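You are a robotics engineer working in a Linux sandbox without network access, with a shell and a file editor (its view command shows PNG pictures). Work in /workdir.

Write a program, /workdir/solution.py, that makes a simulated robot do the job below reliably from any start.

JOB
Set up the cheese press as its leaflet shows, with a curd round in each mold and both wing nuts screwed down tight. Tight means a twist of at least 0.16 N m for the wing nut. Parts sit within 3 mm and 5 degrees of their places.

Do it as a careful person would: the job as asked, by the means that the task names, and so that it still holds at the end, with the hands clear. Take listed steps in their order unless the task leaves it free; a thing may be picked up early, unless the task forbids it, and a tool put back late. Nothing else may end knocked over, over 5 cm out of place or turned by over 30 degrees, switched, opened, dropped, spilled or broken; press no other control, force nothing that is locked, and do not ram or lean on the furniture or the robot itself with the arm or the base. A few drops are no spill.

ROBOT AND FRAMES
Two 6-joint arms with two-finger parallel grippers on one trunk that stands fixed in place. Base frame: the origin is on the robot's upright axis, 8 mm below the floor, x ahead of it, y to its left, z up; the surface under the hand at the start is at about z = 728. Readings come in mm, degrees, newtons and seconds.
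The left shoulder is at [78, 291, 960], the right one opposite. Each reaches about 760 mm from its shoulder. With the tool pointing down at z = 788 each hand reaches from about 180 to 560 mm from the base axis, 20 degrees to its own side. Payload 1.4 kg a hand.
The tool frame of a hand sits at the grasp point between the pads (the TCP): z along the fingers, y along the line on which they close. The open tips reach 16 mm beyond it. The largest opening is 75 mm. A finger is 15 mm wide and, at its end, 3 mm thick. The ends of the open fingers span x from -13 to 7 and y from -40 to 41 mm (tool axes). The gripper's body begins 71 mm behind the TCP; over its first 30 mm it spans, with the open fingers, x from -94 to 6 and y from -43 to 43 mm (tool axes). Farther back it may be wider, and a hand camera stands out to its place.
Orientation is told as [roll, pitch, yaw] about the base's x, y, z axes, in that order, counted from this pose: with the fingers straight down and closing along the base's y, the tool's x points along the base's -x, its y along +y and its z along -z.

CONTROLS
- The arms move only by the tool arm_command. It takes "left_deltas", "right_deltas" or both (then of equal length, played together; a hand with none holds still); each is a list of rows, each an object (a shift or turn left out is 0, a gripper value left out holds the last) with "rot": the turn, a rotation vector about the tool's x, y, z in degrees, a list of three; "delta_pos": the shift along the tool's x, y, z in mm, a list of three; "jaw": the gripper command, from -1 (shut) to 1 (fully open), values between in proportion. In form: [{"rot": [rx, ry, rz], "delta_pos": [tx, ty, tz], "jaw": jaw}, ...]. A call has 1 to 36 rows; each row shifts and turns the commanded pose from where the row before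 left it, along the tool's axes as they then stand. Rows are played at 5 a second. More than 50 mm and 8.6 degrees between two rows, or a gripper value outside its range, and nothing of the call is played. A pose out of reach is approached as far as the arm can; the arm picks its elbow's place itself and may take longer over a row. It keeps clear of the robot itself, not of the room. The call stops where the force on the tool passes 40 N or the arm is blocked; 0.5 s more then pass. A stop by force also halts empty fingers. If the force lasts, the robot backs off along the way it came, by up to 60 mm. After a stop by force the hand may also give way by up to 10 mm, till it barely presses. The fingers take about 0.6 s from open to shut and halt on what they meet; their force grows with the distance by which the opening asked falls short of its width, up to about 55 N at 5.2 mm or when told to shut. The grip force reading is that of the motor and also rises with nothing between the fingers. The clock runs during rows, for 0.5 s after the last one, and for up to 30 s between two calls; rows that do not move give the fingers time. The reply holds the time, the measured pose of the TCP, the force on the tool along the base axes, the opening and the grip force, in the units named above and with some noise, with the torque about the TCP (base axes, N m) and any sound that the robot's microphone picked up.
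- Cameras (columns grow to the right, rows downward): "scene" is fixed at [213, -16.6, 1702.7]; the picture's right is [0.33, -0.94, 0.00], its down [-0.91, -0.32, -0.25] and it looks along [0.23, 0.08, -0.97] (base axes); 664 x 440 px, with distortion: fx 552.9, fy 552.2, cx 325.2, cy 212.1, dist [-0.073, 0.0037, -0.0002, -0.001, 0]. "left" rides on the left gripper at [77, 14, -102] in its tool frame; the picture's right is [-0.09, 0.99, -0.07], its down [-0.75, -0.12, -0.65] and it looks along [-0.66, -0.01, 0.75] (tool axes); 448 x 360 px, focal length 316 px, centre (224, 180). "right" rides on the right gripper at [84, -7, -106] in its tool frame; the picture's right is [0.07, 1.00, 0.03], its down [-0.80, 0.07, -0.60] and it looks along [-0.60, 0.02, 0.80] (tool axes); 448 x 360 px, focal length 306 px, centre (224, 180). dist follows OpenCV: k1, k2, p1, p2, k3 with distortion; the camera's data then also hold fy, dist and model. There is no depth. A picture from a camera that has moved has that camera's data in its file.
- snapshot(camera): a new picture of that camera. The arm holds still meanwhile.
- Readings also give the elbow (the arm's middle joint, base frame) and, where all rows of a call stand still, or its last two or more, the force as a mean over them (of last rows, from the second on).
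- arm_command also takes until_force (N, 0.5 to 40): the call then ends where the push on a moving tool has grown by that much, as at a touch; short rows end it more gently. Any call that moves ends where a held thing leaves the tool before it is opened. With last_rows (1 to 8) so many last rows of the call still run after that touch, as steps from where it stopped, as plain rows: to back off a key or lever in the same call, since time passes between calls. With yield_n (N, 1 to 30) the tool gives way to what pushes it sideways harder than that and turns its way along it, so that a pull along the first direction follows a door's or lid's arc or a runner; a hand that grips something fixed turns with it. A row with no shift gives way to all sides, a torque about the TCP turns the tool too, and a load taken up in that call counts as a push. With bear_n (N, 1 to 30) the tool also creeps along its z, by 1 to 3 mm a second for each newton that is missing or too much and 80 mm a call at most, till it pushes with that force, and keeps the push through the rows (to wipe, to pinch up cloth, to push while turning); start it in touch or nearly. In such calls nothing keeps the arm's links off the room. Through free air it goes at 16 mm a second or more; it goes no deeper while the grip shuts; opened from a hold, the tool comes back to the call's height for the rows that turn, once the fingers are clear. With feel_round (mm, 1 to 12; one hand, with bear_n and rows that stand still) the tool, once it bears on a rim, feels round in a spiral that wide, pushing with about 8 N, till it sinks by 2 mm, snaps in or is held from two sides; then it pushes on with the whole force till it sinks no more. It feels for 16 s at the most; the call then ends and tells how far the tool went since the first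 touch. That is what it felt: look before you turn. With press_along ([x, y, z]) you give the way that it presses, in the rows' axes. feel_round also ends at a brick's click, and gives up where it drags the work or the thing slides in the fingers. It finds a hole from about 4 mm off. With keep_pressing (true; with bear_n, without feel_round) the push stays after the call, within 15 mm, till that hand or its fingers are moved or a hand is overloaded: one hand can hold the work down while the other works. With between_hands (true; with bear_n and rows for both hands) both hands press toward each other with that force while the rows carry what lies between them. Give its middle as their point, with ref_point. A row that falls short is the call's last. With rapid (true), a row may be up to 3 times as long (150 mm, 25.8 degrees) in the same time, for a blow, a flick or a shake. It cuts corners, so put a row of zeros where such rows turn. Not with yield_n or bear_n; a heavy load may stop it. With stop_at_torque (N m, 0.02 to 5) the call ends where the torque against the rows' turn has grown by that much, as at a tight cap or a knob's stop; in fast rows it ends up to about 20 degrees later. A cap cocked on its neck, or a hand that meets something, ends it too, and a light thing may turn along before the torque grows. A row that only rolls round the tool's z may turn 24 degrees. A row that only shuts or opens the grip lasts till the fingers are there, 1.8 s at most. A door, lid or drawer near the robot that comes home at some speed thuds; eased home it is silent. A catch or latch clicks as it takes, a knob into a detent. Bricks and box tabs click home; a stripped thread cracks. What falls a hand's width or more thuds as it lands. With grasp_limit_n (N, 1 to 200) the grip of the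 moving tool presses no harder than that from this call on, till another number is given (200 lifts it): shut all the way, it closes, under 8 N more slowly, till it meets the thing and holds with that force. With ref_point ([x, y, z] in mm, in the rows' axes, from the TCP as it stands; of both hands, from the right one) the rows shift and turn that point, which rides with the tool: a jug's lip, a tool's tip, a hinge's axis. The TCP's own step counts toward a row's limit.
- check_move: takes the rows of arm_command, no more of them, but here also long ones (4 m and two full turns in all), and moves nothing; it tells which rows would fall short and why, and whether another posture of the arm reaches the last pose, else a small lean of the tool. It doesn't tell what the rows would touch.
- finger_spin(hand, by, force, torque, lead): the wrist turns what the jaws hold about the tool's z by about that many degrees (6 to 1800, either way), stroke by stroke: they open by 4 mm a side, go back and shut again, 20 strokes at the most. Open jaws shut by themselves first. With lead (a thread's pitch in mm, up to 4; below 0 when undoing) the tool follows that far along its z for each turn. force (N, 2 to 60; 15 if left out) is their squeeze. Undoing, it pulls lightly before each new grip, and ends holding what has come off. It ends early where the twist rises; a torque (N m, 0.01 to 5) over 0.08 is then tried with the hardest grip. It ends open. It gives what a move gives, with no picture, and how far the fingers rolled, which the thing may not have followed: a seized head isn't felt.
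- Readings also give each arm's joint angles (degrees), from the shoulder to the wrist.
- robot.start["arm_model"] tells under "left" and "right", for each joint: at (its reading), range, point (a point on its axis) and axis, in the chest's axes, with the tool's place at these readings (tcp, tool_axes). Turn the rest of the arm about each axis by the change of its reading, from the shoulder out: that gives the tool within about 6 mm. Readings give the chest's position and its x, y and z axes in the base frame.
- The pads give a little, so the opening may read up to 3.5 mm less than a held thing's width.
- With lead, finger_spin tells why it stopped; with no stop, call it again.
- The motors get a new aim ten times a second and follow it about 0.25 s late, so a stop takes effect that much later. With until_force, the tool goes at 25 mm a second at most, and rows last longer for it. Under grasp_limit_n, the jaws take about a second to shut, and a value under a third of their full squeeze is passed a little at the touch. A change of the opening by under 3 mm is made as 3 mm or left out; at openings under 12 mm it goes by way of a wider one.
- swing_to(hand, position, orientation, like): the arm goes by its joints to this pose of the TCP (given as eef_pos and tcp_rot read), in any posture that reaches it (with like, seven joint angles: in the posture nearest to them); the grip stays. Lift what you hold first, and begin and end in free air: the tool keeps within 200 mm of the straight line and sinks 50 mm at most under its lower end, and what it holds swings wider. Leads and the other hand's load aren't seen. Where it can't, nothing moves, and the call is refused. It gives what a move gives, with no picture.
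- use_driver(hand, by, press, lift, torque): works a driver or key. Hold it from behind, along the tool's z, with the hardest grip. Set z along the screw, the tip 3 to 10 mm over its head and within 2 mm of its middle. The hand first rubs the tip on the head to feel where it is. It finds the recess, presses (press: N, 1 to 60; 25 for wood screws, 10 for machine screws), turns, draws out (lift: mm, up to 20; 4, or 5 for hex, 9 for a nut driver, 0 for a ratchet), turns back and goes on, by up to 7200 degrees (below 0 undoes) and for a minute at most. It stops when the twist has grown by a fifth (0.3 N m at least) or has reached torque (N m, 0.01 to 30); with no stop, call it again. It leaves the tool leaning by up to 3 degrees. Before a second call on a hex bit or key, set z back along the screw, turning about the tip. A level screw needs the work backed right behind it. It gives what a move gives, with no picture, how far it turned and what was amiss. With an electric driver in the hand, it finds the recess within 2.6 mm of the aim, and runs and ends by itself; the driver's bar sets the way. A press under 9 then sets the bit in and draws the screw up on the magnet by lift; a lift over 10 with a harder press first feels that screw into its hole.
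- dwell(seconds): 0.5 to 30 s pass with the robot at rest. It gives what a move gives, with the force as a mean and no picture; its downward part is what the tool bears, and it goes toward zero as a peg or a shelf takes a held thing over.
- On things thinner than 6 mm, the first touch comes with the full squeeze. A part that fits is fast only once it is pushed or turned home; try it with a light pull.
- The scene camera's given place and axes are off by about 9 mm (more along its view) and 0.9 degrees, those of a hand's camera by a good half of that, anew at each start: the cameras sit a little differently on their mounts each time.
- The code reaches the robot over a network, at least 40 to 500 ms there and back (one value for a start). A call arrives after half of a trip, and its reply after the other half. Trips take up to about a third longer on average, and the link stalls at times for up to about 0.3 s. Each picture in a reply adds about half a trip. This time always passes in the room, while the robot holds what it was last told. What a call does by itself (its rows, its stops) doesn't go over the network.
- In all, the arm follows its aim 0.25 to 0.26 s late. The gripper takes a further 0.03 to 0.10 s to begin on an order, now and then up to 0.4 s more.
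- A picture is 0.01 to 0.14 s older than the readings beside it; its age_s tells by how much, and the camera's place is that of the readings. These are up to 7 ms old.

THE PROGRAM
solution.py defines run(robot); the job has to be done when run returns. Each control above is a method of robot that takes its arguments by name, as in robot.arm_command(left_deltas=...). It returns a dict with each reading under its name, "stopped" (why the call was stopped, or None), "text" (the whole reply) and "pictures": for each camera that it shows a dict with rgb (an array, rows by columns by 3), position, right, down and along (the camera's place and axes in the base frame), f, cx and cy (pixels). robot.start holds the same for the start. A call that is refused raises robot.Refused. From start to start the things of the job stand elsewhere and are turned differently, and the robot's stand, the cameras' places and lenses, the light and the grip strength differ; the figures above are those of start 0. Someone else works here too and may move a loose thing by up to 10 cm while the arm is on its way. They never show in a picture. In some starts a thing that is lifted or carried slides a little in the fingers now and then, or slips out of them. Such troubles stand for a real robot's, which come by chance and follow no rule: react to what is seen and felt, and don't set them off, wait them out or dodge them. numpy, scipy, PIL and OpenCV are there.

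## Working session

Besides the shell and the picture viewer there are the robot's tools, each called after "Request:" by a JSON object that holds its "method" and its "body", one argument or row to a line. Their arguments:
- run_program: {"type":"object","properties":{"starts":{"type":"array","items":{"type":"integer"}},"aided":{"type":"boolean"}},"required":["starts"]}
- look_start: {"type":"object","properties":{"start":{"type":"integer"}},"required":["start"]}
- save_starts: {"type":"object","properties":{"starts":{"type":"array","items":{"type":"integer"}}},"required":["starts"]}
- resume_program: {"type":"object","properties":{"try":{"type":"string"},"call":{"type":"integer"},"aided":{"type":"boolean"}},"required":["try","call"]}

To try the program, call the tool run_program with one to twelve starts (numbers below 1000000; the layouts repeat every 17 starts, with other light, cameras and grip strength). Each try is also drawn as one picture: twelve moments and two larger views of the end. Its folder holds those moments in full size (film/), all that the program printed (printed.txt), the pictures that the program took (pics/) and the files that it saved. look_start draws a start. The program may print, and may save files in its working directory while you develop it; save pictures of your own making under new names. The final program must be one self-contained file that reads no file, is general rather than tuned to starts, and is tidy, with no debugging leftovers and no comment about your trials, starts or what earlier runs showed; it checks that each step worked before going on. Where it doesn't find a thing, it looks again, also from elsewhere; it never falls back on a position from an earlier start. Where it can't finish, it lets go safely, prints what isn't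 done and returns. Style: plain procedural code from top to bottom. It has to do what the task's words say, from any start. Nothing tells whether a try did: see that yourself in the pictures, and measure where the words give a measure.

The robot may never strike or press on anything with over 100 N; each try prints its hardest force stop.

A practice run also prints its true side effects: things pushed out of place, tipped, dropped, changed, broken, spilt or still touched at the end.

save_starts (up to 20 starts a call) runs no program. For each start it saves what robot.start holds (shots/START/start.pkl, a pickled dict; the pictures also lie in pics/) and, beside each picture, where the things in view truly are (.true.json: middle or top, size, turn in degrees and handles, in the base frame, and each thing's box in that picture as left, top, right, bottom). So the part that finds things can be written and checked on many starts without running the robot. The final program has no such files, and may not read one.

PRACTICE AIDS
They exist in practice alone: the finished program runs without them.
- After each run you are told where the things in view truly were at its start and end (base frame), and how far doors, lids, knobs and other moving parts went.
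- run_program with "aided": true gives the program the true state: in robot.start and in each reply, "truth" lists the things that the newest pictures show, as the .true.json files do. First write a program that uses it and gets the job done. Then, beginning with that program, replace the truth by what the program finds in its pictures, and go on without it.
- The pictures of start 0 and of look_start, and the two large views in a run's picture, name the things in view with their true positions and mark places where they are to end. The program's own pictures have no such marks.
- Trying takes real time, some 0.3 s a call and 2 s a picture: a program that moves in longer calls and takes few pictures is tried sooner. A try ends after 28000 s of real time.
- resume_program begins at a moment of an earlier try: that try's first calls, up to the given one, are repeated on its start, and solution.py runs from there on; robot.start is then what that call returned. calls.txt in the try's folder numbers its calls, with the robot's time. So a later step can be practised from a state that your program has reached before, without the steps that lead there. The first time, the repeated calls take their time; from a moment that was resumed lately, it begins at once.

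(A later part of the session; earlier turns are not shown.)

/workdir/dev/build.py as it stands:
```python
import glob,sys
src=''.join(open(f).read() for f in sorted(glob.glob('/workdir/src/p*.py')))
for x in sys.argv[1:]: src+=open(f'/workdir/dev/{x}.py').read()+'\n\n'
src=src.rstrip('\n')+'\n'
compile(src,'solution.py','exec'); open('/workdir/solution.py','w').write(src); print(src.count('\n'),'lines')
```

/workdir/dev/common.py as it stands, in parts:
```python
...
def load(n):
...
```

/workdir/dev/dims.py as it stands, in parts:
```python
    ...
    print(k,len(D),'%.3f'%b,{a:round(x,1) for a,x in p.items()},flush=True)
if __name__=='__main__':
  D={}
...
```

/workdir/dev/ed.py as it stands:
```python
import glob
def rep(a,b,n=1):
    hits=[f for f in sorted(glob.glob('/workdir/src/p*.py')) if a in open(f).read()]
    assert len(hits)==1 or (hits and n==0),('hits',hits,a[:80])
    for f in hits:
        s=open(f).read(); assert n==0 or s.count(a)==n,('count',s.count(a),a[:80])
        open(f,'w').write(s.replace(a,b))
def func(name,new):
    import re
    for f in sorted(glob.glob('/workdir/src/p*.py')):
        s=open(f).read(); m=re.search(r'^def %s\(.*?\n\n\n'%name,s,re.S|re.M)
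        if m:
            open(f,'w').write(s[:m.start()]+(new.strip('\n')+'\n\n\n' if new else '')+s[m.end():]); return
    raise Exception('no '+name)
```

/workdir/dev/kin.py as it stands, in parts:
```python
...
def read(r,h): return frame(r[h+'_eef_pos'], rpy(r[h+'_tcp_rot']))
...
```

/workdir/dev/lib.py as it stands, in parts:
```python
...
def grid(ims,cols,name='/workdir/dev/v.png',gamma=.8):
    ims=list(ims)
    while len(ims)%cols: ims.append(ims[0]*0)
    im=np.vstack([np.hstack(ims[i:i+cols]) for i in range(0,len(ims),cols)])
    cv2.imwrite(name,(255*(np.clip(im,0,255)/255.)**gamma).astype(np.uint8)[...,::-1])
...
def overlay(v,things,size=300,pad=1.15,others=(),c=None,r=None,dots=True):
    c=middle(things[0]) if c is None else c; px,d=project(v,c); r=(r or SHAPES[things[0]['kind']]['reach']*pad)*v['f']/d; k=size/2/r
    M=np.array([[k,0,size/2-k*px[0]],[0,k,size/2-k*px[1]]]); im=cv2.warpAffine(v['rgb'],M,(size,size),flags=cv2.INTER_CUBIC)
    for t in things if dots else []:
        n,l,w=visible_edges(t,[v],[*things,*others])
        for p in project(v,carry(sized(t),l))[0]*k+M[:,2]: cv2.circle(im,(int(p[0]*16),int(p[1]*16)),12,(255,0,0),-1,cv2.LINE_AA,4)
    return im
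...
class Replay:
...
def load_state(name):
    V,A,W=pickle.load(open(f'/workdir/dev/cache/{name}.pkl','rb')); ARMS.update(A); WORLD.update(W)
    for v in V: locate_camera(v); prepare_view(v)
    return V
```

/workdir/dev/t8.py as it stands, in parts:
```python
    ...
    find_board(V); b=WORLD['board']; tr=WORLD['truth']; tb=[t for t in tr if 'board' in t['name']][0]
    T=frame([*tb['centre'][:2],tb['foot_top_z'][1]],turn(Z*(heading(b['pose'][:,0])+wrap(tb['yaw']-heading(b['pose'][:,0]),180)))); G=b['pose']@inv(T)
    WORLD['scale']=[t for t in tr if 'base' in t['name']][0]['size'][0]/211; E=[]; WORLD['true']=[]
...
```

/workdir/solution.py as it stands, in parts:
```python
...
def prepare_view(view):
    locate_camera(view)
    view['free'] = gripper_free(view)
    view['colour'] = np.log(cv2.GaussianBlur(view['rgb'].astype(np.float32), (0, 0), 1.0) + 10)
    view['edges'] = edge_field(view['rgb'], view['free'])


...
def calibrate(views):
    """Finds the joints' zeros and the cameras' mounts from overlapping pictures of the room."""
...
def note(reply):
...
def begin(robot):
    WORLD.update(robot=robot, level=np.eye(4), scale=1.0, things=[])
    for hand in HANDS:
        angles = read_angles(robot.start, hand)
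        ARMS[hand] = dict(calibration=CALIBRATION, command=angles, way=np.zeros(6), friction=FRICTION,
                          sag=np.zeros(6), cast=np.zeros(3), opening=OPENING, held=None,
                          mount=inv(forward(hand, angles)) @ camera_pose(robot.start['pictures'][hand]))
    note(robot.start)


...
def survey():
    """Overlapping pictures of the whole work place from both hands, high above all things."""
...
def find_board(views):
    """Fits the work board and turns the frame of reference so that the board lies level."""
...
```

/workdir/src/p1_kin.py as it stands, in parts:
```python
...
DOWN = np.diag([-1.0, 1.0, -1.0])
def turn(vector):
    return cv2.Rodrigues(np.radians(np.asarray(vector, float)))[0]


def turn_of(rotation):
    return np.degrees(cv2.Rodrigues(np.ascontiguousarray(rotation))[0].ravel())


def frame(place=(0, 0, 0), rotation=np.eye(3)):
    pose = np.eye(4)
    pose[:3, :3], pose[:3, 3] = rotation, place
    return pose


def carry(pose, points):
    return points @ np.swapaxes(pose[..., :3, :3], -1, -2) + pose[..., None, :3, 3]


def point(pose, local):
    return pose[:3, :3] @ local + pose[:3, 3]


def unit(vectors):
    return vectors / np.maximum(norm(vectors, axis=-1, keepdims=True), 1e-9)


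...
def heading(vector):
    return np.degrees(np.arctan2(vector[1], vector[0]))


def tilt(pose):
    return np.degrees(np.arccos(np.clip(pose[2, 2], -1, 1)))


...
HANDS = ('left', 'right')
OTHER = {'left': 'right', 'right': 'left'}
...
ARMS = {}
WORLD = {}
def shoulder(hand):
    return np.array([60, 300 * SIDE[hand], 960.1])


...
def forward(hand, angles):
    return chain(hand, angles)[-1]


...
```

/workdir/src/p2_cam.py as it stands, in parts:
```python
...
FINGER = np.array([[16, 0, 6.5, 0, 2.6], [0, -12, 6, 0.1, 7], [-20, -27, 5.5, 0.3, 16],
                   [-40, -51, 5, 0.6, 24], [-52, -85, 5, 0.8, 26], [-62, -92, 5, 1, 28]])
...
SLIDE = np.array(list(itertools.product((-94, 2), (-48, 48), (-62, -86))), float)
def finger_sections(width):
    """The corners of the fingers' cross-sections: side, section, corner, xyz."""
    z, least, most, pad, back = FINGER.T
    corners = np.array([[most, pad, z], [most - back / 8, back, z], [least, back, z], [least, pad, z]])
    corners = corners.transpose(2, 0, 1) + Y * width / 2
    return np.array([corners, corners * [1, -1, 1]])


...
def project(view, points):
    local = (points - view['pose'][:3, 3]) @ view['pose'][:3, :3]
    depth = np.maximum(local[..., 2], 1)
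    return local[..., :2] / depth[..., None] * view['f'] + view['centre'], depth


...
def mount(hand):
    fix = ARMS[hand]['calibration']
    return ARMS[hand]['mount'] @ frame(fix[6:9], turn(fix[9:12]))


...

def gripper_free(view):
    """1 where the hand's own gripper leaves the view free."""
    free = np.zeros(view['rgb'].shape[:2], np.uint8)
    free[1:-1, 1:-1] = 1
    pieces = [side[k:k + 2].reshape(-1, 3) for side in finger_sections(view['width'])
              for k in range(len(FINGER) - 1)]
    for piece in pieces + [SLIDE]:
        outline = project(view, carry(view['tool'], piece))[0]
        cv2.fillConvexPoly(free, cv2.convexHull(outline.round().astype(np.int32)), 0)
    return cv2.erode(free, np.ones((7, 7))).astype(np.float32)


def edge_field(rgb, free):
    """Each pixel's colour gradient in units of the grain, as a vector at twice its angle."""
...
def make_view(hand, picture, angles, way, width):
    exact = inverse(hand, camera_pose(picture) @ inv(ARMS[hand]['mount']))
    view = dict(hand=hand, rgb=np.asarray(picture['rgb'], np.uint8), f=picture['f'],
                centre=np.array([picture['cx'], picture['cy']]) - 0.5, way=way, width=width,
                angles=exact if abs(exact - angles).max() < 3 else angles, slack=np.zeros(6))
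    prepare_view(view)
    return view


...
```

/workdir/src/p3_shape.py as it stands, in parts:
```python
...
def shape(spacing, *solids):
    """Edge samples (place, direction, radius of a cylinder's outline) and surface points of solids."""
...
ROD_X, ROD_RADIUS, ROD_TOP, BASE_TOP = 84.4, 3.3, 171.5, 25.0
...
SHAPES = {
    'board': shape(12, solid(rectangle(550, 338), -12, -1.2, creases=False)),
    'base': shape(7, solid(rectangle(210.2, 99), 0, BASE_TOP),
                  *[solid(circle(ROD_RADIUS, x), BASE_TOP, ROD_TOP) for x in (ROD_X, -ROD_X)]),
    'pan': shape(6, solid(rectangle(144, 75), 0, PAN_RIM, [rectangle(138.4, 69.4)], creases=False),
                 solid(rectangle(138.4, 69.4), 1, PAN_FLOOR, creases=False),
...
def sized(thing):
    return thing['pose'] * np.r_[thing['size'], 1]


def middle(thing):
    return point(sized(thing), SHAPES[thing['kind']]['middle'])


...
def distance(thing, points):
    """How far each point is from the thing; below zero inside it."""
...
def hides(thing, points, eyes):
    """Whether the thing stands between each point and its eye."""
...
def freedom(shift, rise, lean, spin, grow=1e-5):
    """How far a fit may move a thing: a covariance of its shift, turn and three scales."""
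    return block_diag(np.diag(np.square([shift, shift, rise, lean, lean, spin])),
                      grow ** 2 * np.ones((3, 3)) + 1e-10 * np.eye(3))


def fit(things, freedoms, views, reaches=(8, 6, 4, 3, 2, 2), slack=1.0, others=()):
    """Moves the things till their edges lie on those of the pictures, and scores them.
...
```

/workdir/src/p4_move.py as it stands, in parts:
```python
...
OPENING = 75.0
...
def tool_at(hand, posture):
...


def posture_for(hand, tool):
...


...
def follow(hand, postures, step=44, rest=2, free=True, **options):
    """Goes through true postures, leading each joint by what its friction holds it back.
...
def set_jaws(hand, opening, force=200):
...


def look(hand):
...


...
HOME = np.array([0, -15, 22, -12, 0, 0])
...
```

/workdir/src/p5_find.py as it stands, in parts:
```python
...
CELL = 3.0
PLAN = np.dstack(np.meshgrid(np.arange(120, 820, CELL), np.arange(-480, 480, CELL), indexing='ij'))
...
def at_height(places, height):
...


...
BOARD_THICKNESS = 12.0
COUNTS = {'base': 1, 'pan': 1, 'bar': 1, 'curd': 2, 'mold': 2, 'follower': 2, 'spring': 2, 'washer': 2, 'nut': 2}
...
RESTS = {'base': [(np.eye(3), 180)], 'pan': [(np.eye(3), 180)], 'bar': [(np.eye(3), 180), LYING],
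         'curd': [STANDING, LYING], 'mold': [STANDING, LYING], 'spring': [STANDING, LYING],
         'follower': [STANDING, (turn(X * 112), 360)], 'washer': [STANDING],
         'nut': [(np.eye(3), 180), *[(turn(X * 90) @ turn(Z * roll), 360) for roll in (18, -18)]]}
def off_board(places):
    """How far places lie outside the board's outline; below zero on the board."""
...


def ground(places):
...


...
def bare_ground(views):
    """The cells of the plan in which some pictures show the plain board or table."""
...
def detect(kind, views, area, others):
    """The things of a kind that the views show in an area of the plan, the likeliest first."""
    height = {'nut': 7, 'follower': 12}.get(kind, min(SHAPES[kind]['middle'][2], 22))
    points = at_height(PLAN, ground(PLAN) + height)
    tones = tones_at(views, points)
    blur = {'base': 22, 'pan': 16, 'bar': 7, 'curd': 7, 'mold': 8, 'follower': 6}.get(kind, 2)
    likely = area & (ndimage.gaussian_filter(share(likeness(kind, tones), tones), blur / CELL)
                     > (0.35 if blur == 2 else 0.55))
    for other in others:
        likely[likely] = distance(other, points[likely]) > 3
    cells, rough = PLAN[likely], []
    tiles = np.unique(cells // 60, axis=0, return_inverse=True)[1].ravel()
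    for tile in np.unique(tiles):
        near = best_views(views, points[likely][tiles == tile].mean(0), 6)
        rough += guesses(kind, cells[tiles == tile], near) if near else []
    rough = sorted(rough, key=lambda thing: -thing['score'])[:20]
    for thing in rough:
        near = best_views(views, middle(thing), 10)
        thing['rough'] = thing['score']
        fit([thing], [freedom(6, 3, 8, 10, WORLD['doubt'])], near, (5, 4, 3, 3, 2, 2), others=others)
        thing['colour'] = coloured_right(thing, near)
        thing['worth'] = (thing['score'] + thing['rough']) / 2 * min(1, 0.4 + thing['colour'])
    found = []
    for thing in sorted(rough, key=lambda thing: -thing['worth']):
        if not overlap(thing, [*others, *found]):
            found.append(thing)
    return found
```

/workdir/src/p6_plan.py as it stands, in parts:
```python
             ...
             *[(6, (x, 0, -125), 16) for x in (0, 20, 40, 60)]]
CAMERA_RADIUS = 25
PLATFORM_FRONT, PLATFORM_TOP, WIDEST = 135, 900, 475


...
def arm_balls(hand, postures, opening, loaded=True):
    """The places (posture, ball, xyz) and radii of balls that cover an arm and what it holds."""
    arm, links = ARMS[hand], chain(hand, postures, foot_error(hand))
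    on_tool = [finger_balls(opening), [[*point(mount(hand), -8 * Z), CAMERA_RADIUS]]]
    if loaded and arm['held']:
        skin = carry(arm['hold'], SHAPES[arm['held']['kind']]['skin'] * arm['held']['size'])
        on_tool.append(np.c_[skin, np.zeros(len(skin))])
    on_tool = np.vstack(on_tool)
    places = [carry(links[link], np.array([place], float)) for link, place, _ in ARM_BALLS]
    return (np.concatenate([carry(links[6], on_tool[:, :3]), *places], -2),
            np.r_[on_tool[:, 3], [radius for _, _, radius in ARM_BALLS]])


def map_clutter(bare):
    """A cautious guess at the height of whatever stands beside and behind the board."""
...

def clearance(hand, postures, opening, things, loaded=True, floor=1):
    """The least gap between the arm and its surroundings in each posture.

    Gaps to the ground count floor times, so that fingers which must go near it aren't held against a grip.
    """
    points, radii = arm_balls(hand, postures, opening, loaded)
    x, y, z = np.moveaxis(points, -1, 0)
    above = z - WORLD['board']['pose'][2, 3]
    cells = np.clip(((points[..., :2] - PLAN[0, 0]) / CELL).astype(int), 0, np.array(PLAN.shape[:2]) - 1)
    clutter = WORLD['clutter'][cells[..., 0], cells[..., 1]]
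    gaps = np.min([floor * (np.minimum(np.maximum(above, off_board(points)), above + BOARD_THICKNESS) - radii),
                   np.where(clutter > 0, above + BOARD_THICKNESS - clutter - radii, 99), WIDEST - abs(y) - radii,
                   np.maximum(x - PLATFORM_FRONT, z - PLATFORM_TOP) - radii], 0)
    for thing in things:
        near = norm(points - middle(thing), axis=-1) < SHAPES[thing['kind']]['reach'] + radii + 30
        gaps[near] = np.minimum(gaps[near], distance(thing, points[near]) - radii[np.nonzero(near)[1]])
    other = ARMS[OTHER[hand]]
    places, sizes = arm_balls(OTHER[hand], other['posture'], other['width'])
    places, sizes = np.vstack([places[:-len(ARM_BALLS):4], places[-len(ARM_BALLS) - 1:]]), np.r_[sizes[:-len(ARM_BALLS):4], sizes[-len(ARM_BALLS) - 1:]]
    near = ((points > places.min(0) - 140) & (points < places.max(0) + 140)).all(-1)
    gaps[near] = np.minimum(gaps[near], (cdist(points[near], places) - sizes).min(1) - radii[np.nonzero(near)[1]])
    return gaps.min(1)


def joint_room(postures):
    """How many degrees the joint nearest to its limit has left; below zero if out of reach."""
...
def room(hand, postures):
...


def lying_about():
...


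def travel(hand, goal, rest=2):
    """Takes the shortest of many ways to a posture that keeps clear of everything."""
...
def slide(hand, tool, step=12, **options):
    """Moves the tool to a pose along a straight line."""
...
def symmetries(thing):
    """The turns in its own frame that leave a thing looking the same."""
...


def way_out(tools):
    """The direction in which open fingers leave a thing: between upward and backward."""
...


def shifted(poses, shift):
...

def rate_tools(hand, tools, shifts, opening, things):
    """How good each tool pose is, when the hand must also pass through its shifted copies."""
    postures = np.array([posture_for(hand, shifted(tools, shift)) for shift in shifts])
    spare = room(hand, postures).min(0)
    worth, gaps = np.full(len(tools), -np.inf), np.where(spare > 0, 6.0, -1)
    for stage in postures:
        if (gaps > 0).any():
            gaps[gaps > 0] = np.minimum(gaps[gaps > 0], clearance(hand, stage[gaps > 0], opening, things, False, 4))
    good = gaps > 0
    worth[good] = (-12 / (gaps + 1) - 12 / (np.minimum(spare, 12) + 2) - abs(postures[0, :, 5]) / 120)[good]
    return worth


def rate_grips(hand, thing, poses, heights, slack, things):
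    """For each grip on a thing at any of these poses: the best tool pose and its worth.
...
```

```bash
cd /workdir/dev; python - <<'EOF'
from ed import *
rep("""CAMERA_RADIUS = 25
PLATFORM_FRONT, PLATFORM_TOP, WIDEST = 135, 900, 475
""","""CAMERA_BALLS = np.array([(x, y, -12, 16) for x in (-11, 11) for y in (-11, 11)], float)
PLATE_FRONT, PLATE_LOW, PLATE_HIGH, WIDEST = 162, 796, 862, 475
""")
rep("[[*point(mount(hand), -8 * Z), CAMERA_RADIUS]]]","np.c_[carry(mount(hand), CAMERA_BALLS[:, :3]), CAMERA_BALLS[:, 3]]]")
func('clearance','''
def clearance(hand, postures, opening, things, loaded=True, floor=1):
    """The least gap between the arm and its surroundings in each posture.

    Gaps to the ground count floor times, so that fingers which must go near it aren't held against a grip.
    """
    arm, other = ARMS[hand], ARMS[OTHER[hand]]
    points, radii = arm_balls(hand, postures, opening, loaded)
    above = points[..., 2] - WORLD['board']['pose'][2, 3]
    cells = np.clip(((points[..., :2] - PLAN[0, 0]) / CELL).astype(int), 0, np.array(PLAN.shape[:2]) - 1)
    clutter = WORLD['clutter'][cells[..., 0], cells[..., 1]]
    as_read = forward(hand, postures + arm['angles'] - arm['posture']) @ inv(tool_at(hand, postures))
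    x, y, z = np.moveaxis(carry(as_read, points), -1, 0)
    gaps = np.min([np.where(clutter > 0, above + BOARD_THICKNESS - clutter, 99), WIDEST - abs(y),
                   np.hypot(np.maximum(x - PLATE_FRONT, 0), z - np.clip(z, PLATE_LOW, PLATE_HIGH)),
                   np.maximum(np.hypot(x - 60, abs(y) - 300) - 60, abs(z - 920) - 70)], 0)
    for thing in things:
        near = norm(points - middle(thing), axis=-1) < SHAPES[thing['kind']]['reach'] + radii + 30
        gaps[near] = np.minimum(gaps[near], distance(thing, points[near]))
    places, sizes = arm_balls(OTHER[hand], other['posture'], other['width'])
    near = ((points > places.min(0) - 110) & (points < places.max(0) + 110)).all(-1)
    gaps[near] = np.minimum(gaps[near], (cdist(points[near], places) - sizes).min(1))
    to_ground = np.minimum(np.maximum(above, off_board(points)), above + BOARD_THICKNESS) - radii
    return np.minimum(gaps - radii, np.maximum(to_ground, floor * to_ground)).min(1)
''')
func('grip_on','''
def grip_on(place, depth, rotation):
    """A tool pose in a thing's frame that has a place between the fingers, depth mm past the TCP."""
    return frame(place, rotation @ DOWN) @ frame([-np.interp(depth, [0, 13], [-2, 2]), 0, -depth])
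''')
func('grips','''
# Where each kind is held: place, depth between the fingers, turn of the hand, width, handicap.
HANDLES = {
    'base': [((ROD_X, 0, z), -2, turn(Z * spin), 2 * ROD_RADIUS, 3 * abs(np.cos(np.radians(spin))))
             for z in (110, 150) for spin in range(0, 360, 30)],
    'pan': [((x, 36.2, 10), 11, turn(Z * spin), 3, abs(x) / 8) for x in range(-32, 33, 8) for spin in (0, 180)],
    'bar': [((x, 0, 10), 8, turn(0 * Z), 30.6, abs(x) / 8) for x in range(-36, 37, 12)],
    'curd': [((0, 0, 22), depth, turn(0 * Z), 46, depth / 3) for depth in (6, 12)],
    'mold': [((0, 0, z), 6, turn(0 * Z), 55.7, (46 - z) / 7) for z in (46, 32)],
    'follower': [((0, 0, 32), 7, turn(0 * Z), 22, 0)],
    'spring': [((0, 0, z), depth, turn(0 * Z), 17, depth / 2) for z, depth in ((15, 8), (15, 12))],
    'washer': [((0, 0, 5.2), 12.5, turn(0 * Z), 24, 0)],
    'nut': [((0, 0, 5.5), 12.5, turn(0 * Z), 15.5, 0), ((0, 0, 16), 9, turn(Z * 90), 40, 0),
            *[((0, 0, 5.2), 10, turn(X * 90) @ turn(Z * spin), 10.5, 12) for spin in (0, 180)]]}
STEEPEST = {'pan': 30, 'bar': 40, 'washer': 50, 'nut': 50, 'base': 80}


def grips(kind):
    """The ways to hold a kind: the tool's pose in its frame, the width held, and a handicap."""
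    steepest, scale = STEEPEST.get(kind, 110), WORLD['scale']
    found = [(grip_on(np.array(place) * scale, depth, rotation @ turn(Y * pitch)), width * scale,
              handicap + abs(pitch) / (30 if kind == 'base' else 10))
             for place, depth, rotation, width, handicap in HANDLES[kind]
             for pitch in range(-steepest, steepest + 1, 5 if steepest == 50 else 10)]
    return [np.array(column) for column in zip(*found)]
''')
func('rate_tools','''
def rate_tools(hand, tools, shifts, opening, things):
    """How good each tool pose is, when the hand must pass through its shifted copies."""
    postures = np.array([posture_for(hand, shifted(tools, shift)) for shift in shifts])
    spare = room(hand, postures).min(0)
    gaps = np.where(spare > 0, 7.0, -4)
    for stage in postures:
        left = gaps > -4
        if left.any():
            gaps[left] = np.minimum(gaps[left], clearance(hand, stage[left], opening, things, False, 4))
    worth = -12 * np.exp(-gaps / 2.5) - 12 / (np.clip(spare, 0, 12) + 2) - abs(postures[0, :, 5]) / 120
    return np.where(gaps > -4, worth, -np.inf)
''')
rep("""        thing['worth'] = (thing['score'] + thing['rough']) / 2 * min(1, 0.4 + thing['colour'])
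""","""        thing['worth'] = (thing['score'] + thing['rough']) / 2 * min(1, 0.4 + thing['colour'])
        thing['views'] = near[:6]
""")
func('gripper_free','''
def gripper_free(view):
    """1 where the grippers leave the view free."""
    free = np.zeros(view['rgb'].shape[:2], np.uint8)
    free[1:-1, 1:-1] = 1
    for tool, width in ((view['tool'], view['width']), view['other']):
        pieces = [side[k:k + 2].reshape(-1, 3) for side in finger_sections(width) for k in range(len(FINGER) - 1)]
        for piece in pieces + [SLIDE]:
            outline, depth = project(view, carry(tool, piece))
            if depth.min() > 10:
                cv2.fillConvexPoly(free, cv2.convexHull(outline.round().astype(np.int32)), 0)
    return cv2.erode(free, np.ones((5, 5))).astype(np.float32)
''')
rep("""slack=np.zeros(6))
    prepare_view""","""slack=np.zeros(6),
                other=(ARMS[OTHER[hand]]['tool'], ARMS[OTHER[hand]]['width']))
    prepare_view""")
EOF
sed -i "s/for v in V: locate_camera(v); prepare_view(v)/for v in V: v.setdefault('other',(frame([0,0,3000]),75)); prepare_view(v)/" lib.py
cat > ../src/p7_act.py <<'EOF'
# ---------------------------------------------------------------- looking, taking and putting down

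SQUEEZE = {'curd': 4, 'mold': 15, 'spring': 20, 'follower': 30, 'washer': 30, 'nut': 30}
FOUND = 0.34


def park(hand):
    if abs(ARMS[hand]['posture'] - HOME).max() > 5:
        travel(hand, HOME, rest=0)


def vantage(hand, place, distances, slopes, appeal):
    """Brings the hand's camera to look at a place; appeal rates the directions of view."""
    options = np.array(list(itertools.product(distances, slopes, range(-130, 131, 10), (-25, 0, 25))))
    cameras = np.array([frame(place, turn(Z * bearing) @ turn(Y * (slope - 90)) @ DOWN @ turn(Z * (roll + 90)))
                        @ frame(-far * Z, turn(X * -8)) for far, slope, bearing, roll in options])
    postures = posture_for(hand, cameras @ inv(mount(hand)))
    good = room(hand, postures) > 1
    if not good.any():
        raise RuntimeError(f'the {hand} camera cannot look there')
    options, cameras, postures = options[good], cameras[good], postures[good]
    eyes = cameras[:, :3, 3]
    worth = (np.minimum(clearance(hand, postures, ARMS[hand]['width'], lying_about()), 30) / 4
             + appeal(unit(place - eyes)) - options[:, 0] / 100 - abs(options[:, 3]) / 80)
    for thing in lying_about():
        if distance(thing, place[None])[0] > 12:
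            worth -= 2 * hides(thing, np.tile(place, (len(eyes), 1)), eyes)
    travel(hand, postures[worth.argmax()], rest=3)


def take_stock(views):
    """Finds all parts that are neither held nor set up yet."""
    bare = bare_ground(views)
    area = (off_board(PLAN) < 110) & (bare < 0.8)
    known = [thing for thing in WORLD['things'] if 'rides' in thing or thing.get('placed')]
    for kind, count in COUNTS.items():
        wanted = count - sum(thing['kind'] == kind for thing in known)
        if wanted:
            known += [thing for thing in detect(kind, views, area, known)[:wanted] if thing['worth'] > FOUND - 0.03]
        if kind == 'base' and known and WORLD['doubt'] > 0.01:
            WORLD.update(scale=known[0]['size'][0], doubt=1e-5)
    WORLD['things'] = known
    map_clutter(bare)


def find_again(hand, thing):
    """Looks from three sides for a thing that isn't where it was."""
    place, views, sights = middle(thing), [], [X]
    place[2] = ground(place) + 10
    for _ in range(3):
        vantage(hand, place, (290, 340), (45, 60, 75), lambda sight: 4 * cdist(sight, sights).min(1))
        views.append(look(hand))
        sights = [unit(place - view['pose'][:3, 3]) for view in views]
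    area = (norm(PLAN - place[:2], axis=-1) < 130) & (off_board(PLAN) < 120) & (bare_ground(views) < 0.7)
    found = detect(thing['kind'], views, area, [other for other in lying_about() if other is not thing])
    if not found or found[0]['worth'] < FOUND:
        raise RuntimeError(f'a {thing["kind"]} is not where it was')
    thing.update(found[0])


def still_there(hand, thing):
    """Takes a picture of a loose thing and, if it shows where it should, corrects its pose."""
    trial = dict(thing, views=thing['views'][-6:] + [look(hand)])
    fit([trial], [freedom(4, 2, 5, 8)], trial['views'], (8, 6, 4, 3, 2, 2), [2] * (len(trial['views']) - 1) + [0.3],
        [other for other in lying_about() if other is not thing])
    log('still', thing['kind'], middle(trial) - middle(thing), trial['scores'], trial['shown'][-1])
    if trial['scores'][-1] < 0.3:
        return False
    thing.update(trial)
    return True


def best_grip(thing, goals, heights):
    """The worth, hand and number of the best grip with which the thing can also be put at a goal."""
    others = [other for other in lying_about() if other is not thing]
    options = []
    for hand in HANDS:
        worth = (rate_grips(hand, thing, [thing['pose']], (), 14, lying_about())[1] - grips(thing['kind'])[2]
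                 + rate_grips(hand, thing, goals, heights, 8, others)[1])
        options.append((worth.max(), hand, worth.argmax()))
    return max(options)


def arrive(hand, tool, within):
    """Slides to a pose, and corrects while the tool rests too far from it."""
    for _ in range(3):
        stopped = slide(hand, tool)
        if stopped or norm(tool[:3, 3] - ARMS[hand]['tool'][:3, 3]) < within:
            return stopped
    return None


def grip_freedom(hand):
    """How a held thing may differ from where it is thought to be: mostly by sliding along the pads."""
    axes = block_diag(*[ARMS[hand]['tool'][:3, :3]] * 2, np.eye(3))
    return axes @ np.diag(np.square([2.5, 1, 1.5, 2, 6, 3, 1e-5, 1e-5, 1e-5])) @ axes.T


def close_on(hand, thing, width):
    """Shuts the fingers; the thing is held if they stop at its width."""
    arm = ARMS[hand]
    set_jaws(hand, 0, SQUEEZE.get(thing['kind'], 200))
    log('closed', thing['kind'], arm['width'], width)
    if not max(width - 5, 0.5) < arm['width'] < width + 4:
        return False
    arm.update(held=thing, hold=inv(arm['tool']) @ thing['pose'], grip_width=arm['width'])
    return True


def check_grip(hand):
    """Measures in a picture how the thing sits in the fingers."""
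    arm = ARMS[hand]
    thing = arm['held']
    if arm['width'] < max(arm['grip_width'] - 5, 0.4 * arm['grip_width']):
        arm['held'] = None
        raise RuntimeError(f'the {thing["kind"]} slipped out of the fingers')
    view, before = look(hand), thing['pose']
    fit([thing], [grip_freedom(hand)], [view], (12, 9, 6, 4, 3, 3, 2, 2), 0.1)
    log('grip', thing['kind'], (thing['pose'] - before)[:3, 3] @ arm['tool'][:3, :3], turn_of(thing['pose'][:3, :3] @ before[:3, :3].T) @ arm['tool'][:3, :3], thing['scores'], thing['shown'], show=([view], [thing]))
    arm['hold'] = inv(view['tool']) @ thing['pose']


def take(thing, goals, heights):
    """Picks a thing up so that it can be lowered from the given heights to one of the goals."""
    for _ in range(4):
        worth, hand, number = best_grip(thing, goals, heights)
        log('take', thing['kind'], middle(thing), 'tilt %.0f' % tilt(thing['pose']), hand, number, '%.1f' % worth)
        if worth == -np.inf:
            break
        hold, width, _ = (column[number] for column in grips(thing['kind']))
        park(OTHER[hand])
        ARMS[hand]['opening'] = min(max(width + 24, 55), OPENING)
        tool = rate_grips(hand, thing, [thing['pose']], (), 14, lying_about())[0][number]
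        travel(hand, posture_for(hand, shifted(tool, 45 * way_out(tool))), rest=3)
        hold = inv(thing['pose']) @ tool
        if still_there(hand, thing):
            ARMS[hand]['opening'] = min(width + 14, OPENING)
            slide(hand, shifted(thing['pose'] @ hold, 16 * way_out(tool)))
            if still_there(hand, thing):
                arrive(hand, thing['pose'] @ hold, 2)
                log('at', (inv(thing['pose'] @ hold) @ ARMS[hand]['tool'])[:3, 3], show=(thing['views'][-1:], [thing]))
                if close_on(hand, thing, width):
                    ARMS[hand]['hold'][1, 3] -= (ARMS[hand]['hold'] @ hold)[1, 3]
                    slide(hand, shifted(tool, 45 * way_out(tool)))
                    check_grip(hand)
                    return hand
                set_jaws(hand, width + 14)
            slide(hand, shifted(tool, 45 * way_out(tool)))
        ARMS[hand]['opening'] = OPENING
        find_again(hand, thing)
    raise RuntimeError(f'a {thing["kind"]} could not be picked up')


def best_goal(hand, goals, heights):
    """Of the goals and their likes, the one that suits the way in which the thing is held."""
    arm = ARMS[hand]
    copies = (np.array(goals)[:, None] @ symmetries(arm['held'])).reshape(-1, 4, 4)
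    worth = rate_tools(hand, copies @ inv(arm['hold']), [Z * height for height in heights],
                       arm['width'] + 9, lying_about())
    if worth.max() == -np.inf:
        raise RuntimeError(f'the {arm["held"]["kind"]} sits awkwardly in the fingers')
    return copies[worth.argmax()]


def let_go(hand, rise):
    arm = ARMS[hand]
    arm['held']['views'] = []
    set_jaws(hand, arm['width'] + 10)
    arm.update(held=None, sag=np.zeros(6))
    slide(hand, shifted(arm['tool'], rise * Z), 20)


def move_to(thing, goals):
    """Carries a thing to one of some poses on the board."""
    hand = take(thing, goals, (0, 35))
    goal = best_goal(hand, goals, (0, 35))
    travel(hand, posture_for(hand, shifted(goal, 35 * Z) @ inv(ARMS[hand]['hold'])))
    check_grip(hand)
    arrive(hand, shifted(goal, 8 * Z) @ inv(ARMS[hand]['hold']), 4)
    slide(hand, shifted(goal, -2 * Z) @ inv(ARMS[hand]['hold']), 4, free=False)
    ARMS[hand]['sag'] = np.zeros(6)
    follow(hand, [ARMS[hand]['posture']], free=False)
    let_go(hand, 35)
    set_jaws(hand, OPENING)
    if not still_there(hand, thing):
        find_again(hand, thing)


def footprint(thing, poses):
    skin = SHAPES[thing['kind']]['skin']
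    return carry(poses, skin[skin[:, 2] < (25 if thing['kind'] == 'nut' else 3)][::2] * thing['size'] + 4 * Z)


def spots_on_board(spins, step):
    cells = PLAN[::step, ::step].reshape(-1, 2)
    cells = cells[(off_board(cells) < -20) & (cells[:, 0] > 285)]
    return np.array([frame(place, turn(Z * spin)) for spin in spins for place in at_height(cells, ground(cells))])


def free_spots(thing, others):
    """Some poses on the board, in easy reach, in which the thing has the most room."""
    poses = spots_on_board(range(0, RESTS[thing['kind']][0][1], 15), 5)
    poses = poses[off_board(footprint(thing, poses)).max(1) < 5]
    gaps = np.min([distance(other, footprint(thing, poses)).min(1) for other in others], 0)
    for other in others:
        gaps = np.minimum(gaps, distance(dict(thing, pose=np.eye(4)), carry(inv(poses), middle(other)[None])[:, 0] * [1, 1, 0] + 2 * Z))
    far = cdist(poses[:, :2, 3], [shoulder(hand)[:2] for hand in HANDS]).min(1)
    worth = -60 * np.exp(-gaps / 20) - np.maximum(far - 420, 0) / 6 - norm(poses[:, :3, 3] - middle(thing), axis=1) / 60
    chosen = []
    for k in np.argsort(-worth)[:200]:
        if gaps[k] > 6 and worth[k] > worth.max() - 12 and all(norm(poses[k] - pose) > 30 for pose in chosen):
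            chosen.append(poses[k])
    if not chosen:
        raise RuntimeError(f'there is no room for the {thing["kind"]}')
    return chosen[:4]


def work_spot(base, others):
    """Where both hands reach over the rods best, with few things in the way; and these things."""
    poses = spots_on_board((80, 90, 100), 3)
    poses = poses[(off_board(poses[:, :3, 3]) < -45) & (abs(poses[:, 1, 3]) < 30) & (poses[:, 0, 3] > 310)]
    rods = carry(poses, np.array([X, -X]) * ROD_X)[..., :2]
    far = norm(rods - [shoulder(hand)[:2] for hand in HANDS], axis=-1).max(1)
    blocked = np.array([distance(dict(base, pose=np.eye(4)), carry(inv(poses) @ sized(other), SHAPES[other['kind']]['skin'])
                                 * [1, 1, 0]).min(1) < 16 for other in others])
    best = (np.exp((far - 375) / 20) + blocked.sum(0) + 2 * abs(poses[:, 0, 0])).argmin()
    return poses[best], [other for other, in_way in zip(others, blocked[:, best]) if in_way]


def place_base(base):
    """Clears a spot near the robot and carries the base there."""
    spot, in_way = work_spot(base, [thing for thing in WORLD['things'] if thing is not base])
    log('spot', spot[:3, 3], [thing['kind'] for thing in in_way])
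    for thing in in_way:
        others = [other for other in WORLD['things'] if other is not thing]
        move_to(thing, free_spots(thing, others + [dict(base, pose=spot)]))
    move_to(base, [spot])


EOF
cat > logf.py <<'EOF'
SHOWN=[]
def log(*a,show=None):
    R=WORLD.get('robot'); i=R.__dict__.get('i',len(R.log)) if R else 0
    if not WORLD.get('quiet'): print('[%d %.0fs]'%(i,R.clock if R else 0),*[np.round(x,1 if abs(x).max()>1 else 2) if isinstance(x,np.ndarray) else x for x in a],flush=True)
    if show and R and 'i' in R.__dict__: SHOWN.append((i,a[0],[{k:v[k] for k in('rgb','pose','f','centre','free','hand','tool','width')} for v in show[0]],[{k:x for k,x in t.items() if k not in('views','rides')} for t in show[1]]))
EOF
echo "exec(open('/workdir/dev/logf.py').read())" >> lib.py
cat > t10.py <<'EOF'
from lib import *
import warnings; warnings.simplefilter('ignore')
for n in map(int,sys.argv[1:]):
    V=load_state(f'd{n}'); map_clutter(bare_ground(V)); s=''; T=WORLD['things']; b=T[0]; b['pose'][2,3]-=6; t0=time.time()
    spot,way=work_spot(b,T[1:]); s+=str(spot[:2,3])+'%.0f'%heading(spot[:,0])
    for th in way:
        try:
            G=free_spots(th,[o for o in T if o is not th]+[dict(b,pose=spot)]); s+=' %s>%s %.0f'%(th['kind'],G[0][:2,3].astype(int),best_grip(th,G,(0,35))[0]); th['pose']=G[0]
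        except RuntimeError as e: s+=' '+str(e)
    s+=' base %.0f |'%best_grip(b,[spot],(0,35))[0]; b['pose']=spot
    for th in T[1:]:
        R=[]
        for h in HANDS:
            P,w=rate_grips(h,th,[th['pose']],(),14,WORLD['things']); i=(w-grips(th['kind'])[2]).argmax(); R.append((w[i],180-tilt(P[i]),i))
        w,t,i=max(R); WORLD['things']=[o for o in WORLD['things'] if o is not th]
        if w<-6: s+=' %s%s %.0f/%.0f/%d'%(th['kind'],middle(th)[:2].astype(int),w,t,i)
    print(n,'%.0fs'%(time.time()-t0),s)
EOF
python t10.py 102 103 104 105 106 107 & python t10.py 108 109 110 111 112 113; wait
```

```text
108 2s [345. -21.]100 pan>[495 195] -10 base -6 | pan[495 195] -7/0/45
109 2s [363.  -3.]90 pan>[480 -60] -9 bar>[420 180] -16 base -6 | pan[480 -60] -7/0/59 curd[724  68] -inf/93/0
110 2s [372.  -3.]90 pan>[ 420 -165] -9 follower>[450 195] -3 base -5 | pan[ 420 -165] -7/0/66 bar[286 -12] -7/2/31
111 2s [363. -12.]90 pan>[ 465 -300] -9 bar>[465 -60] -15 washer>[ 345 -180] -8 base -6 | pan[ 465 -300] -7/0/59 washer[ 359 -298] -10/2/10 nut[660  10] -inf/88/0
112 2s [399.  -3.]90 pan>[ 465 -255] -9 bar>[495 -30] -18 washer>[375 180] -7 base -6 | pan[ 465 -255] -7/0/59 washer[ 370 -264] -11/1/11 nut[448 150] -9/18/70 nut[ 358 -337] -17/9/47
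113 2s [390. -21.]100 pan>[555  75] -12 bar>[ 525 -120] -22 base -7 | pan[555  75] -9/10/58 washer[ 352 -194] -10/3/10
102 2s [318.  -3.]90 pan>[465 195] -11 base -4 | pan[465 195] -7/0/66
103 2s [399.  -3.]90 pan>[510  90] -8 curd>[390 165] -6 spring>[420 330] -8 base -5 | pan[510  90] -7/0/66 bar[308 100] -9/30/34 nut[582 224] -9/13/49
104 3s [372.  -3.]90 pan>[495  90] -9 bar>[375 210] -5 spring>[ 405 -165] -8 washer>[480 -60] -8 base -5 | pan[495  90] -7/0/66
105 2s [345.  15.]90 pan>[420 285] -10 base -5 | pan[420 285] -7/0/59 spring[182 -24] -inf/90/0 washer[171 233] -inf/51/0 nut[544 283] -15/7/76
106 3s [336.  15.]80 pan>[405 240] -9 bar>[ 495 -150] -4 spring>[330 180] -7 spring>[450 105] -8 washer>[450  45] -5 base -4 | pan[405 240] -7/0/66 nut[565 316] -8/24/54
107 1s [399.  -3.]90 there is no room for the pan bar>[ 555 -180] -27 base -6 | pan[443 -56] -7/1/66 washer[427 169] -8/2/10
```

```bash
cd /workdir/dev; cat > t11.py <<'EOF'
from lib import *
import warnings; warnings.simplefilter('ignore')
for n,k,p in ((109,'curd',(724,68)),(111,'nut',(660,10)),(105,'spring',(182,-24)),(105,'washer',(171,233))):
    V=load_state(f'd{n}'); map_clutter(bare_ground(V)); th=min(WORLD['things'],key=lambda t:norm(middle(t)[:2]-p))
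    print(k,'axis',th['pose'][:3,2],middle(th)[2]-WORLD['board']['pose'][2,3],off_board(middle(th)),[(t['centre'],t['tilt'],t['foot_top_z']) for t in WORLD['true'] if norm(t['at'][:2]-p)<9])
    H,W,_=grips(k); T=(th['pose']@symmetries(th)@H[:,None]); W=np.repeat(W,T.shape[1]); T=T.reshape(-1,4,4)
    for h in HANDS:
        Q=posture_for(h,T); ok=np.flatnonzero((room(h,Q)>0)&(T[:,2,2]<0))
        if not len(ok): print(h,'no ik',np.isfinite(Q).all(1).sum()); continue
        c=np.array([clearance(h,Q[i:i+1],W[i]+14,[th],False,4)[0] for i in ok])
        for j in np.argsort(-c)[:2]:
            i=ok[j]; P,r=arm_balls(h,Q[i:i+1],W[i]+14); g=P[0,:,2]-ground(P[0])-r; Q2=posture_for(h,shifted(T[i:i+1],45*way_out(T[i:i+1])))
            print(h,len(ok),'c %.1f'%c[j],'ground %.1f'%g.min(),point(inv(T[i]),P[0,g.argmin()]).round(),T[i][:3,2],Q[i].round(),room(h,Q2),clearance(h,Q2,W[i]+14,[th],False,4))
EOF
python t11.py
```

```text
curd axis [0.99 0.15 0.07] 10.342640154153173 45.70762743375775 [([722.0, 63.0, 752.0], 90, [724.0, 780.0])]
left 81 c -7.9 ground -7.9 [  94.   33. -100.] [ 0.73 -0.26 -0.63] [-17.  87. -62. -74.  -2.  36.] [13.61] [24.52]
left 81 c -18.8 ground -18.8 [  94.   33. -100.] [ 0.75 -0.42 -0.51] [-13.  82. -45. -94. -14.  45.] [19.61] [21.42]
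right 1 c -51.9 ground -51.9 [  91.  -10. -110.] [ 0.91  0.39 -0.17] [  28.  101.  -65. -115.   -4.  -49.] [18.69] [-30.37]
nut axis [-0.97 -0.23  0.02] 8.432812877637957 -8.754565202612298 [([675.0, 16.0, 733.0], 90, [725.0, 741.0])]
left 32 c -26.9 ground -26.9 [ 107.   -6. -103.] [ 0.78  0.19 -0.59] [-33.  88. -63. -66.  36.  32.] [9.51] [30.98]
left 32 c -40.1 ground -40.1 [ 107.   -6. -103.] [ 0.83  0.2  -0.52] [-34.  82. -49. -80.  39.  29.] [14.75] [-0.94]
right 38 c -12.7 ground -12.7 [ 103.   -4. -100.] [ 0.73  0.18 -0.66] [ 29.  79. -47. -79. -11. -12.] [15.88] [26.04]
right 38 c -25.6 ground -25.6 [ 103.   -4. -100.] [ 0.78  0.19 -0.59] [ 30.  76. -36. -92. -12. -11.] [20.89] [23.28]
spring axis [ 0.99  0.1  -0.03] -3.464504230695411 24.751437894870094 [([181.0, -24.0, 730.0], 90, [719.0, 741.0])]
left 473 c -0.8 ground 3.9 [  1. -17.  15.] [-0.37 -0.02 -0.93] [-54.  52.   6. -45. -19.  58.] [33.02] [2.68]
left 473 c -1.0 ground -1.0 [-73. -29. -54.] [-0.53 -0.04 -0.85] [-51.  60.  -3. -36. -26.  52.] [23.9] [12.04]
right 515 c -1.0 ground -1.0 [-73. -29. -54.] [-0.53 -0.04 -0.85] [ 48.  57.   2. -35.  22. -37.] [23.25] [8.69]
right 515 c -3.7 ground -3.7 [-73. -29. -54.] [-0.53 -0.04 -0.85] [ 48.  57.   3. -36.  22. -37.] [24.2] [8.58]
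washer axis [-0.02  0.13  0.99] -7.42912179686823 24.433240903526126 [([171.0, 233.0, 727.0], 0, [722.0, 731.0])]
left 276 c -4.2 ground -7.0 [-9. 22.  0.] [-0.48  0.18 -0.86] [-27.  44.  37. -49.  -4.  -6.] [35.58] [18.37]
left 276 c -6.0 ground -5.1 [-8. 22.  0.] [-0.27  0.38 -0.88] [-43.  41.  41. -54.   5. -17.] [39.38] [1.66]
right 65 c -4.8 ground -4.8 [-9. 22.  0.] [-0.34  0.24 -0.91] [  66.   71.  -32.  -43.   25. -113.] [6.66] [8.57]
right 65 c -5.9 ground -3.5 [-8. 22.  0.] [-0.29  0.18 -0.94] [  68.   72.  -37.  -38.   20. -114.] [5.8] [6.]
```

```bash
cd /workdir/dev; python - <<'EOF'
from ed import *
rep("""CAMERA_BALLS = np.array([(x, y, -12, 16) for x in (-11, 11) for y in (-11, 11)], float)
""","""CAMERA_RADIUS = 20
""")
rep("np.c_[carry(mount(hand), CAMERA_BALLS[:, :3]), CAMERA_BALLS[:, 3]]]","[[*point(mount(hand), -13 * Z), CAMERA_RADIUS]]]")
rep("scale=1.0, things=[])","scale=1.0, doubt=0.03, things=[])")
EOF
cat > x4.py <<'EOF'
def run(robot):
    begin(robot); V=survey(); calibrate(V)
    for v in V: prepare_view(v)
    find_board(V); take_stock(V); note(robot.last if 'left_eef_pos' in robot.last else robot.start)
    log('stock',WORLD['scale'],[(t['kind'][:3],int(100*t['worth'])) for t in WORLD['things']])
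    place_base(WORLD['things'][0])
    for h in HANDS: park(h)
EOF
cat > rp.py <<'EOF'
# usage: rp.py run_start x [stop]  -> replays, saves shown + state
from lib import *
import warnings,traceback; warnings.simplefilter('ignore')
def replay(d,stop=None,own=True,quiet=True):
    R=Replay(d,stop); G=dict(__name__='sol')
    exec(compile(open(R.dir+'/solution.py').read(),'sol','exec'),G); G['WORLD']['quiet']=quiet
    try: G['_run'](R)
    except End: pass
    except Exception: traceback.print_exc()
    return R,G
if __name__=='__main__':
    R,G=replay(sys.argv[1],int(sys.argv[2]) if len(sys.argv)>2 else None)
    W={k:x for k,x in G['WORLD'].items() if k!='robot'}
    for t in W['things']: t['views']=[{k:x for k,x in v.items() if k not in('looks','bins')} for v in t.get('views',[])]
    pickle.dump((G['SHOWN'],G['ARMS'],W),open(f'/workdir/dev/cache/r{sys.argv[1]}.pkl','wb'))
    print([(i,a) for i,a,_,_ in G['SHOWN']][-40:])
EOF
cat > sh.py <<'EOF'
# usage: sh.py run_start i j k ... [r=radius] : overlays of logged pictures
from lib import *
S,A,W=pickle.load(open(f'/workdir/dev/cache/r{sys.argv[1]}.pkl','rb')); ARMS.update(A); WORLD.update(W); I=[]
o=dict(a.split('=') for a in sys.argv[2:] if '=' in a)
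for i,a,vs,ts in S:
    if str(i) in sys.argv[2:]:
        for v in vs:
            for dots in ([0,1] if 'both' in o else [1]):
                im=overlay(v,ts,int(o.get('s',400)),r=float(o.get('r',0)) or max(30,SHAPES[ts[0]['kind']]['reach']*1.1),dots=dots); cv2.putText(im,f'{i} {a} {v["hand"]}',(4,14),0,.5,(255,255,0),1); I.append(im)
grid(I,min(len(I),int(o.get('c',4))))
EOF
python build.py logf x4 rec
```

```text
1463 lines
```

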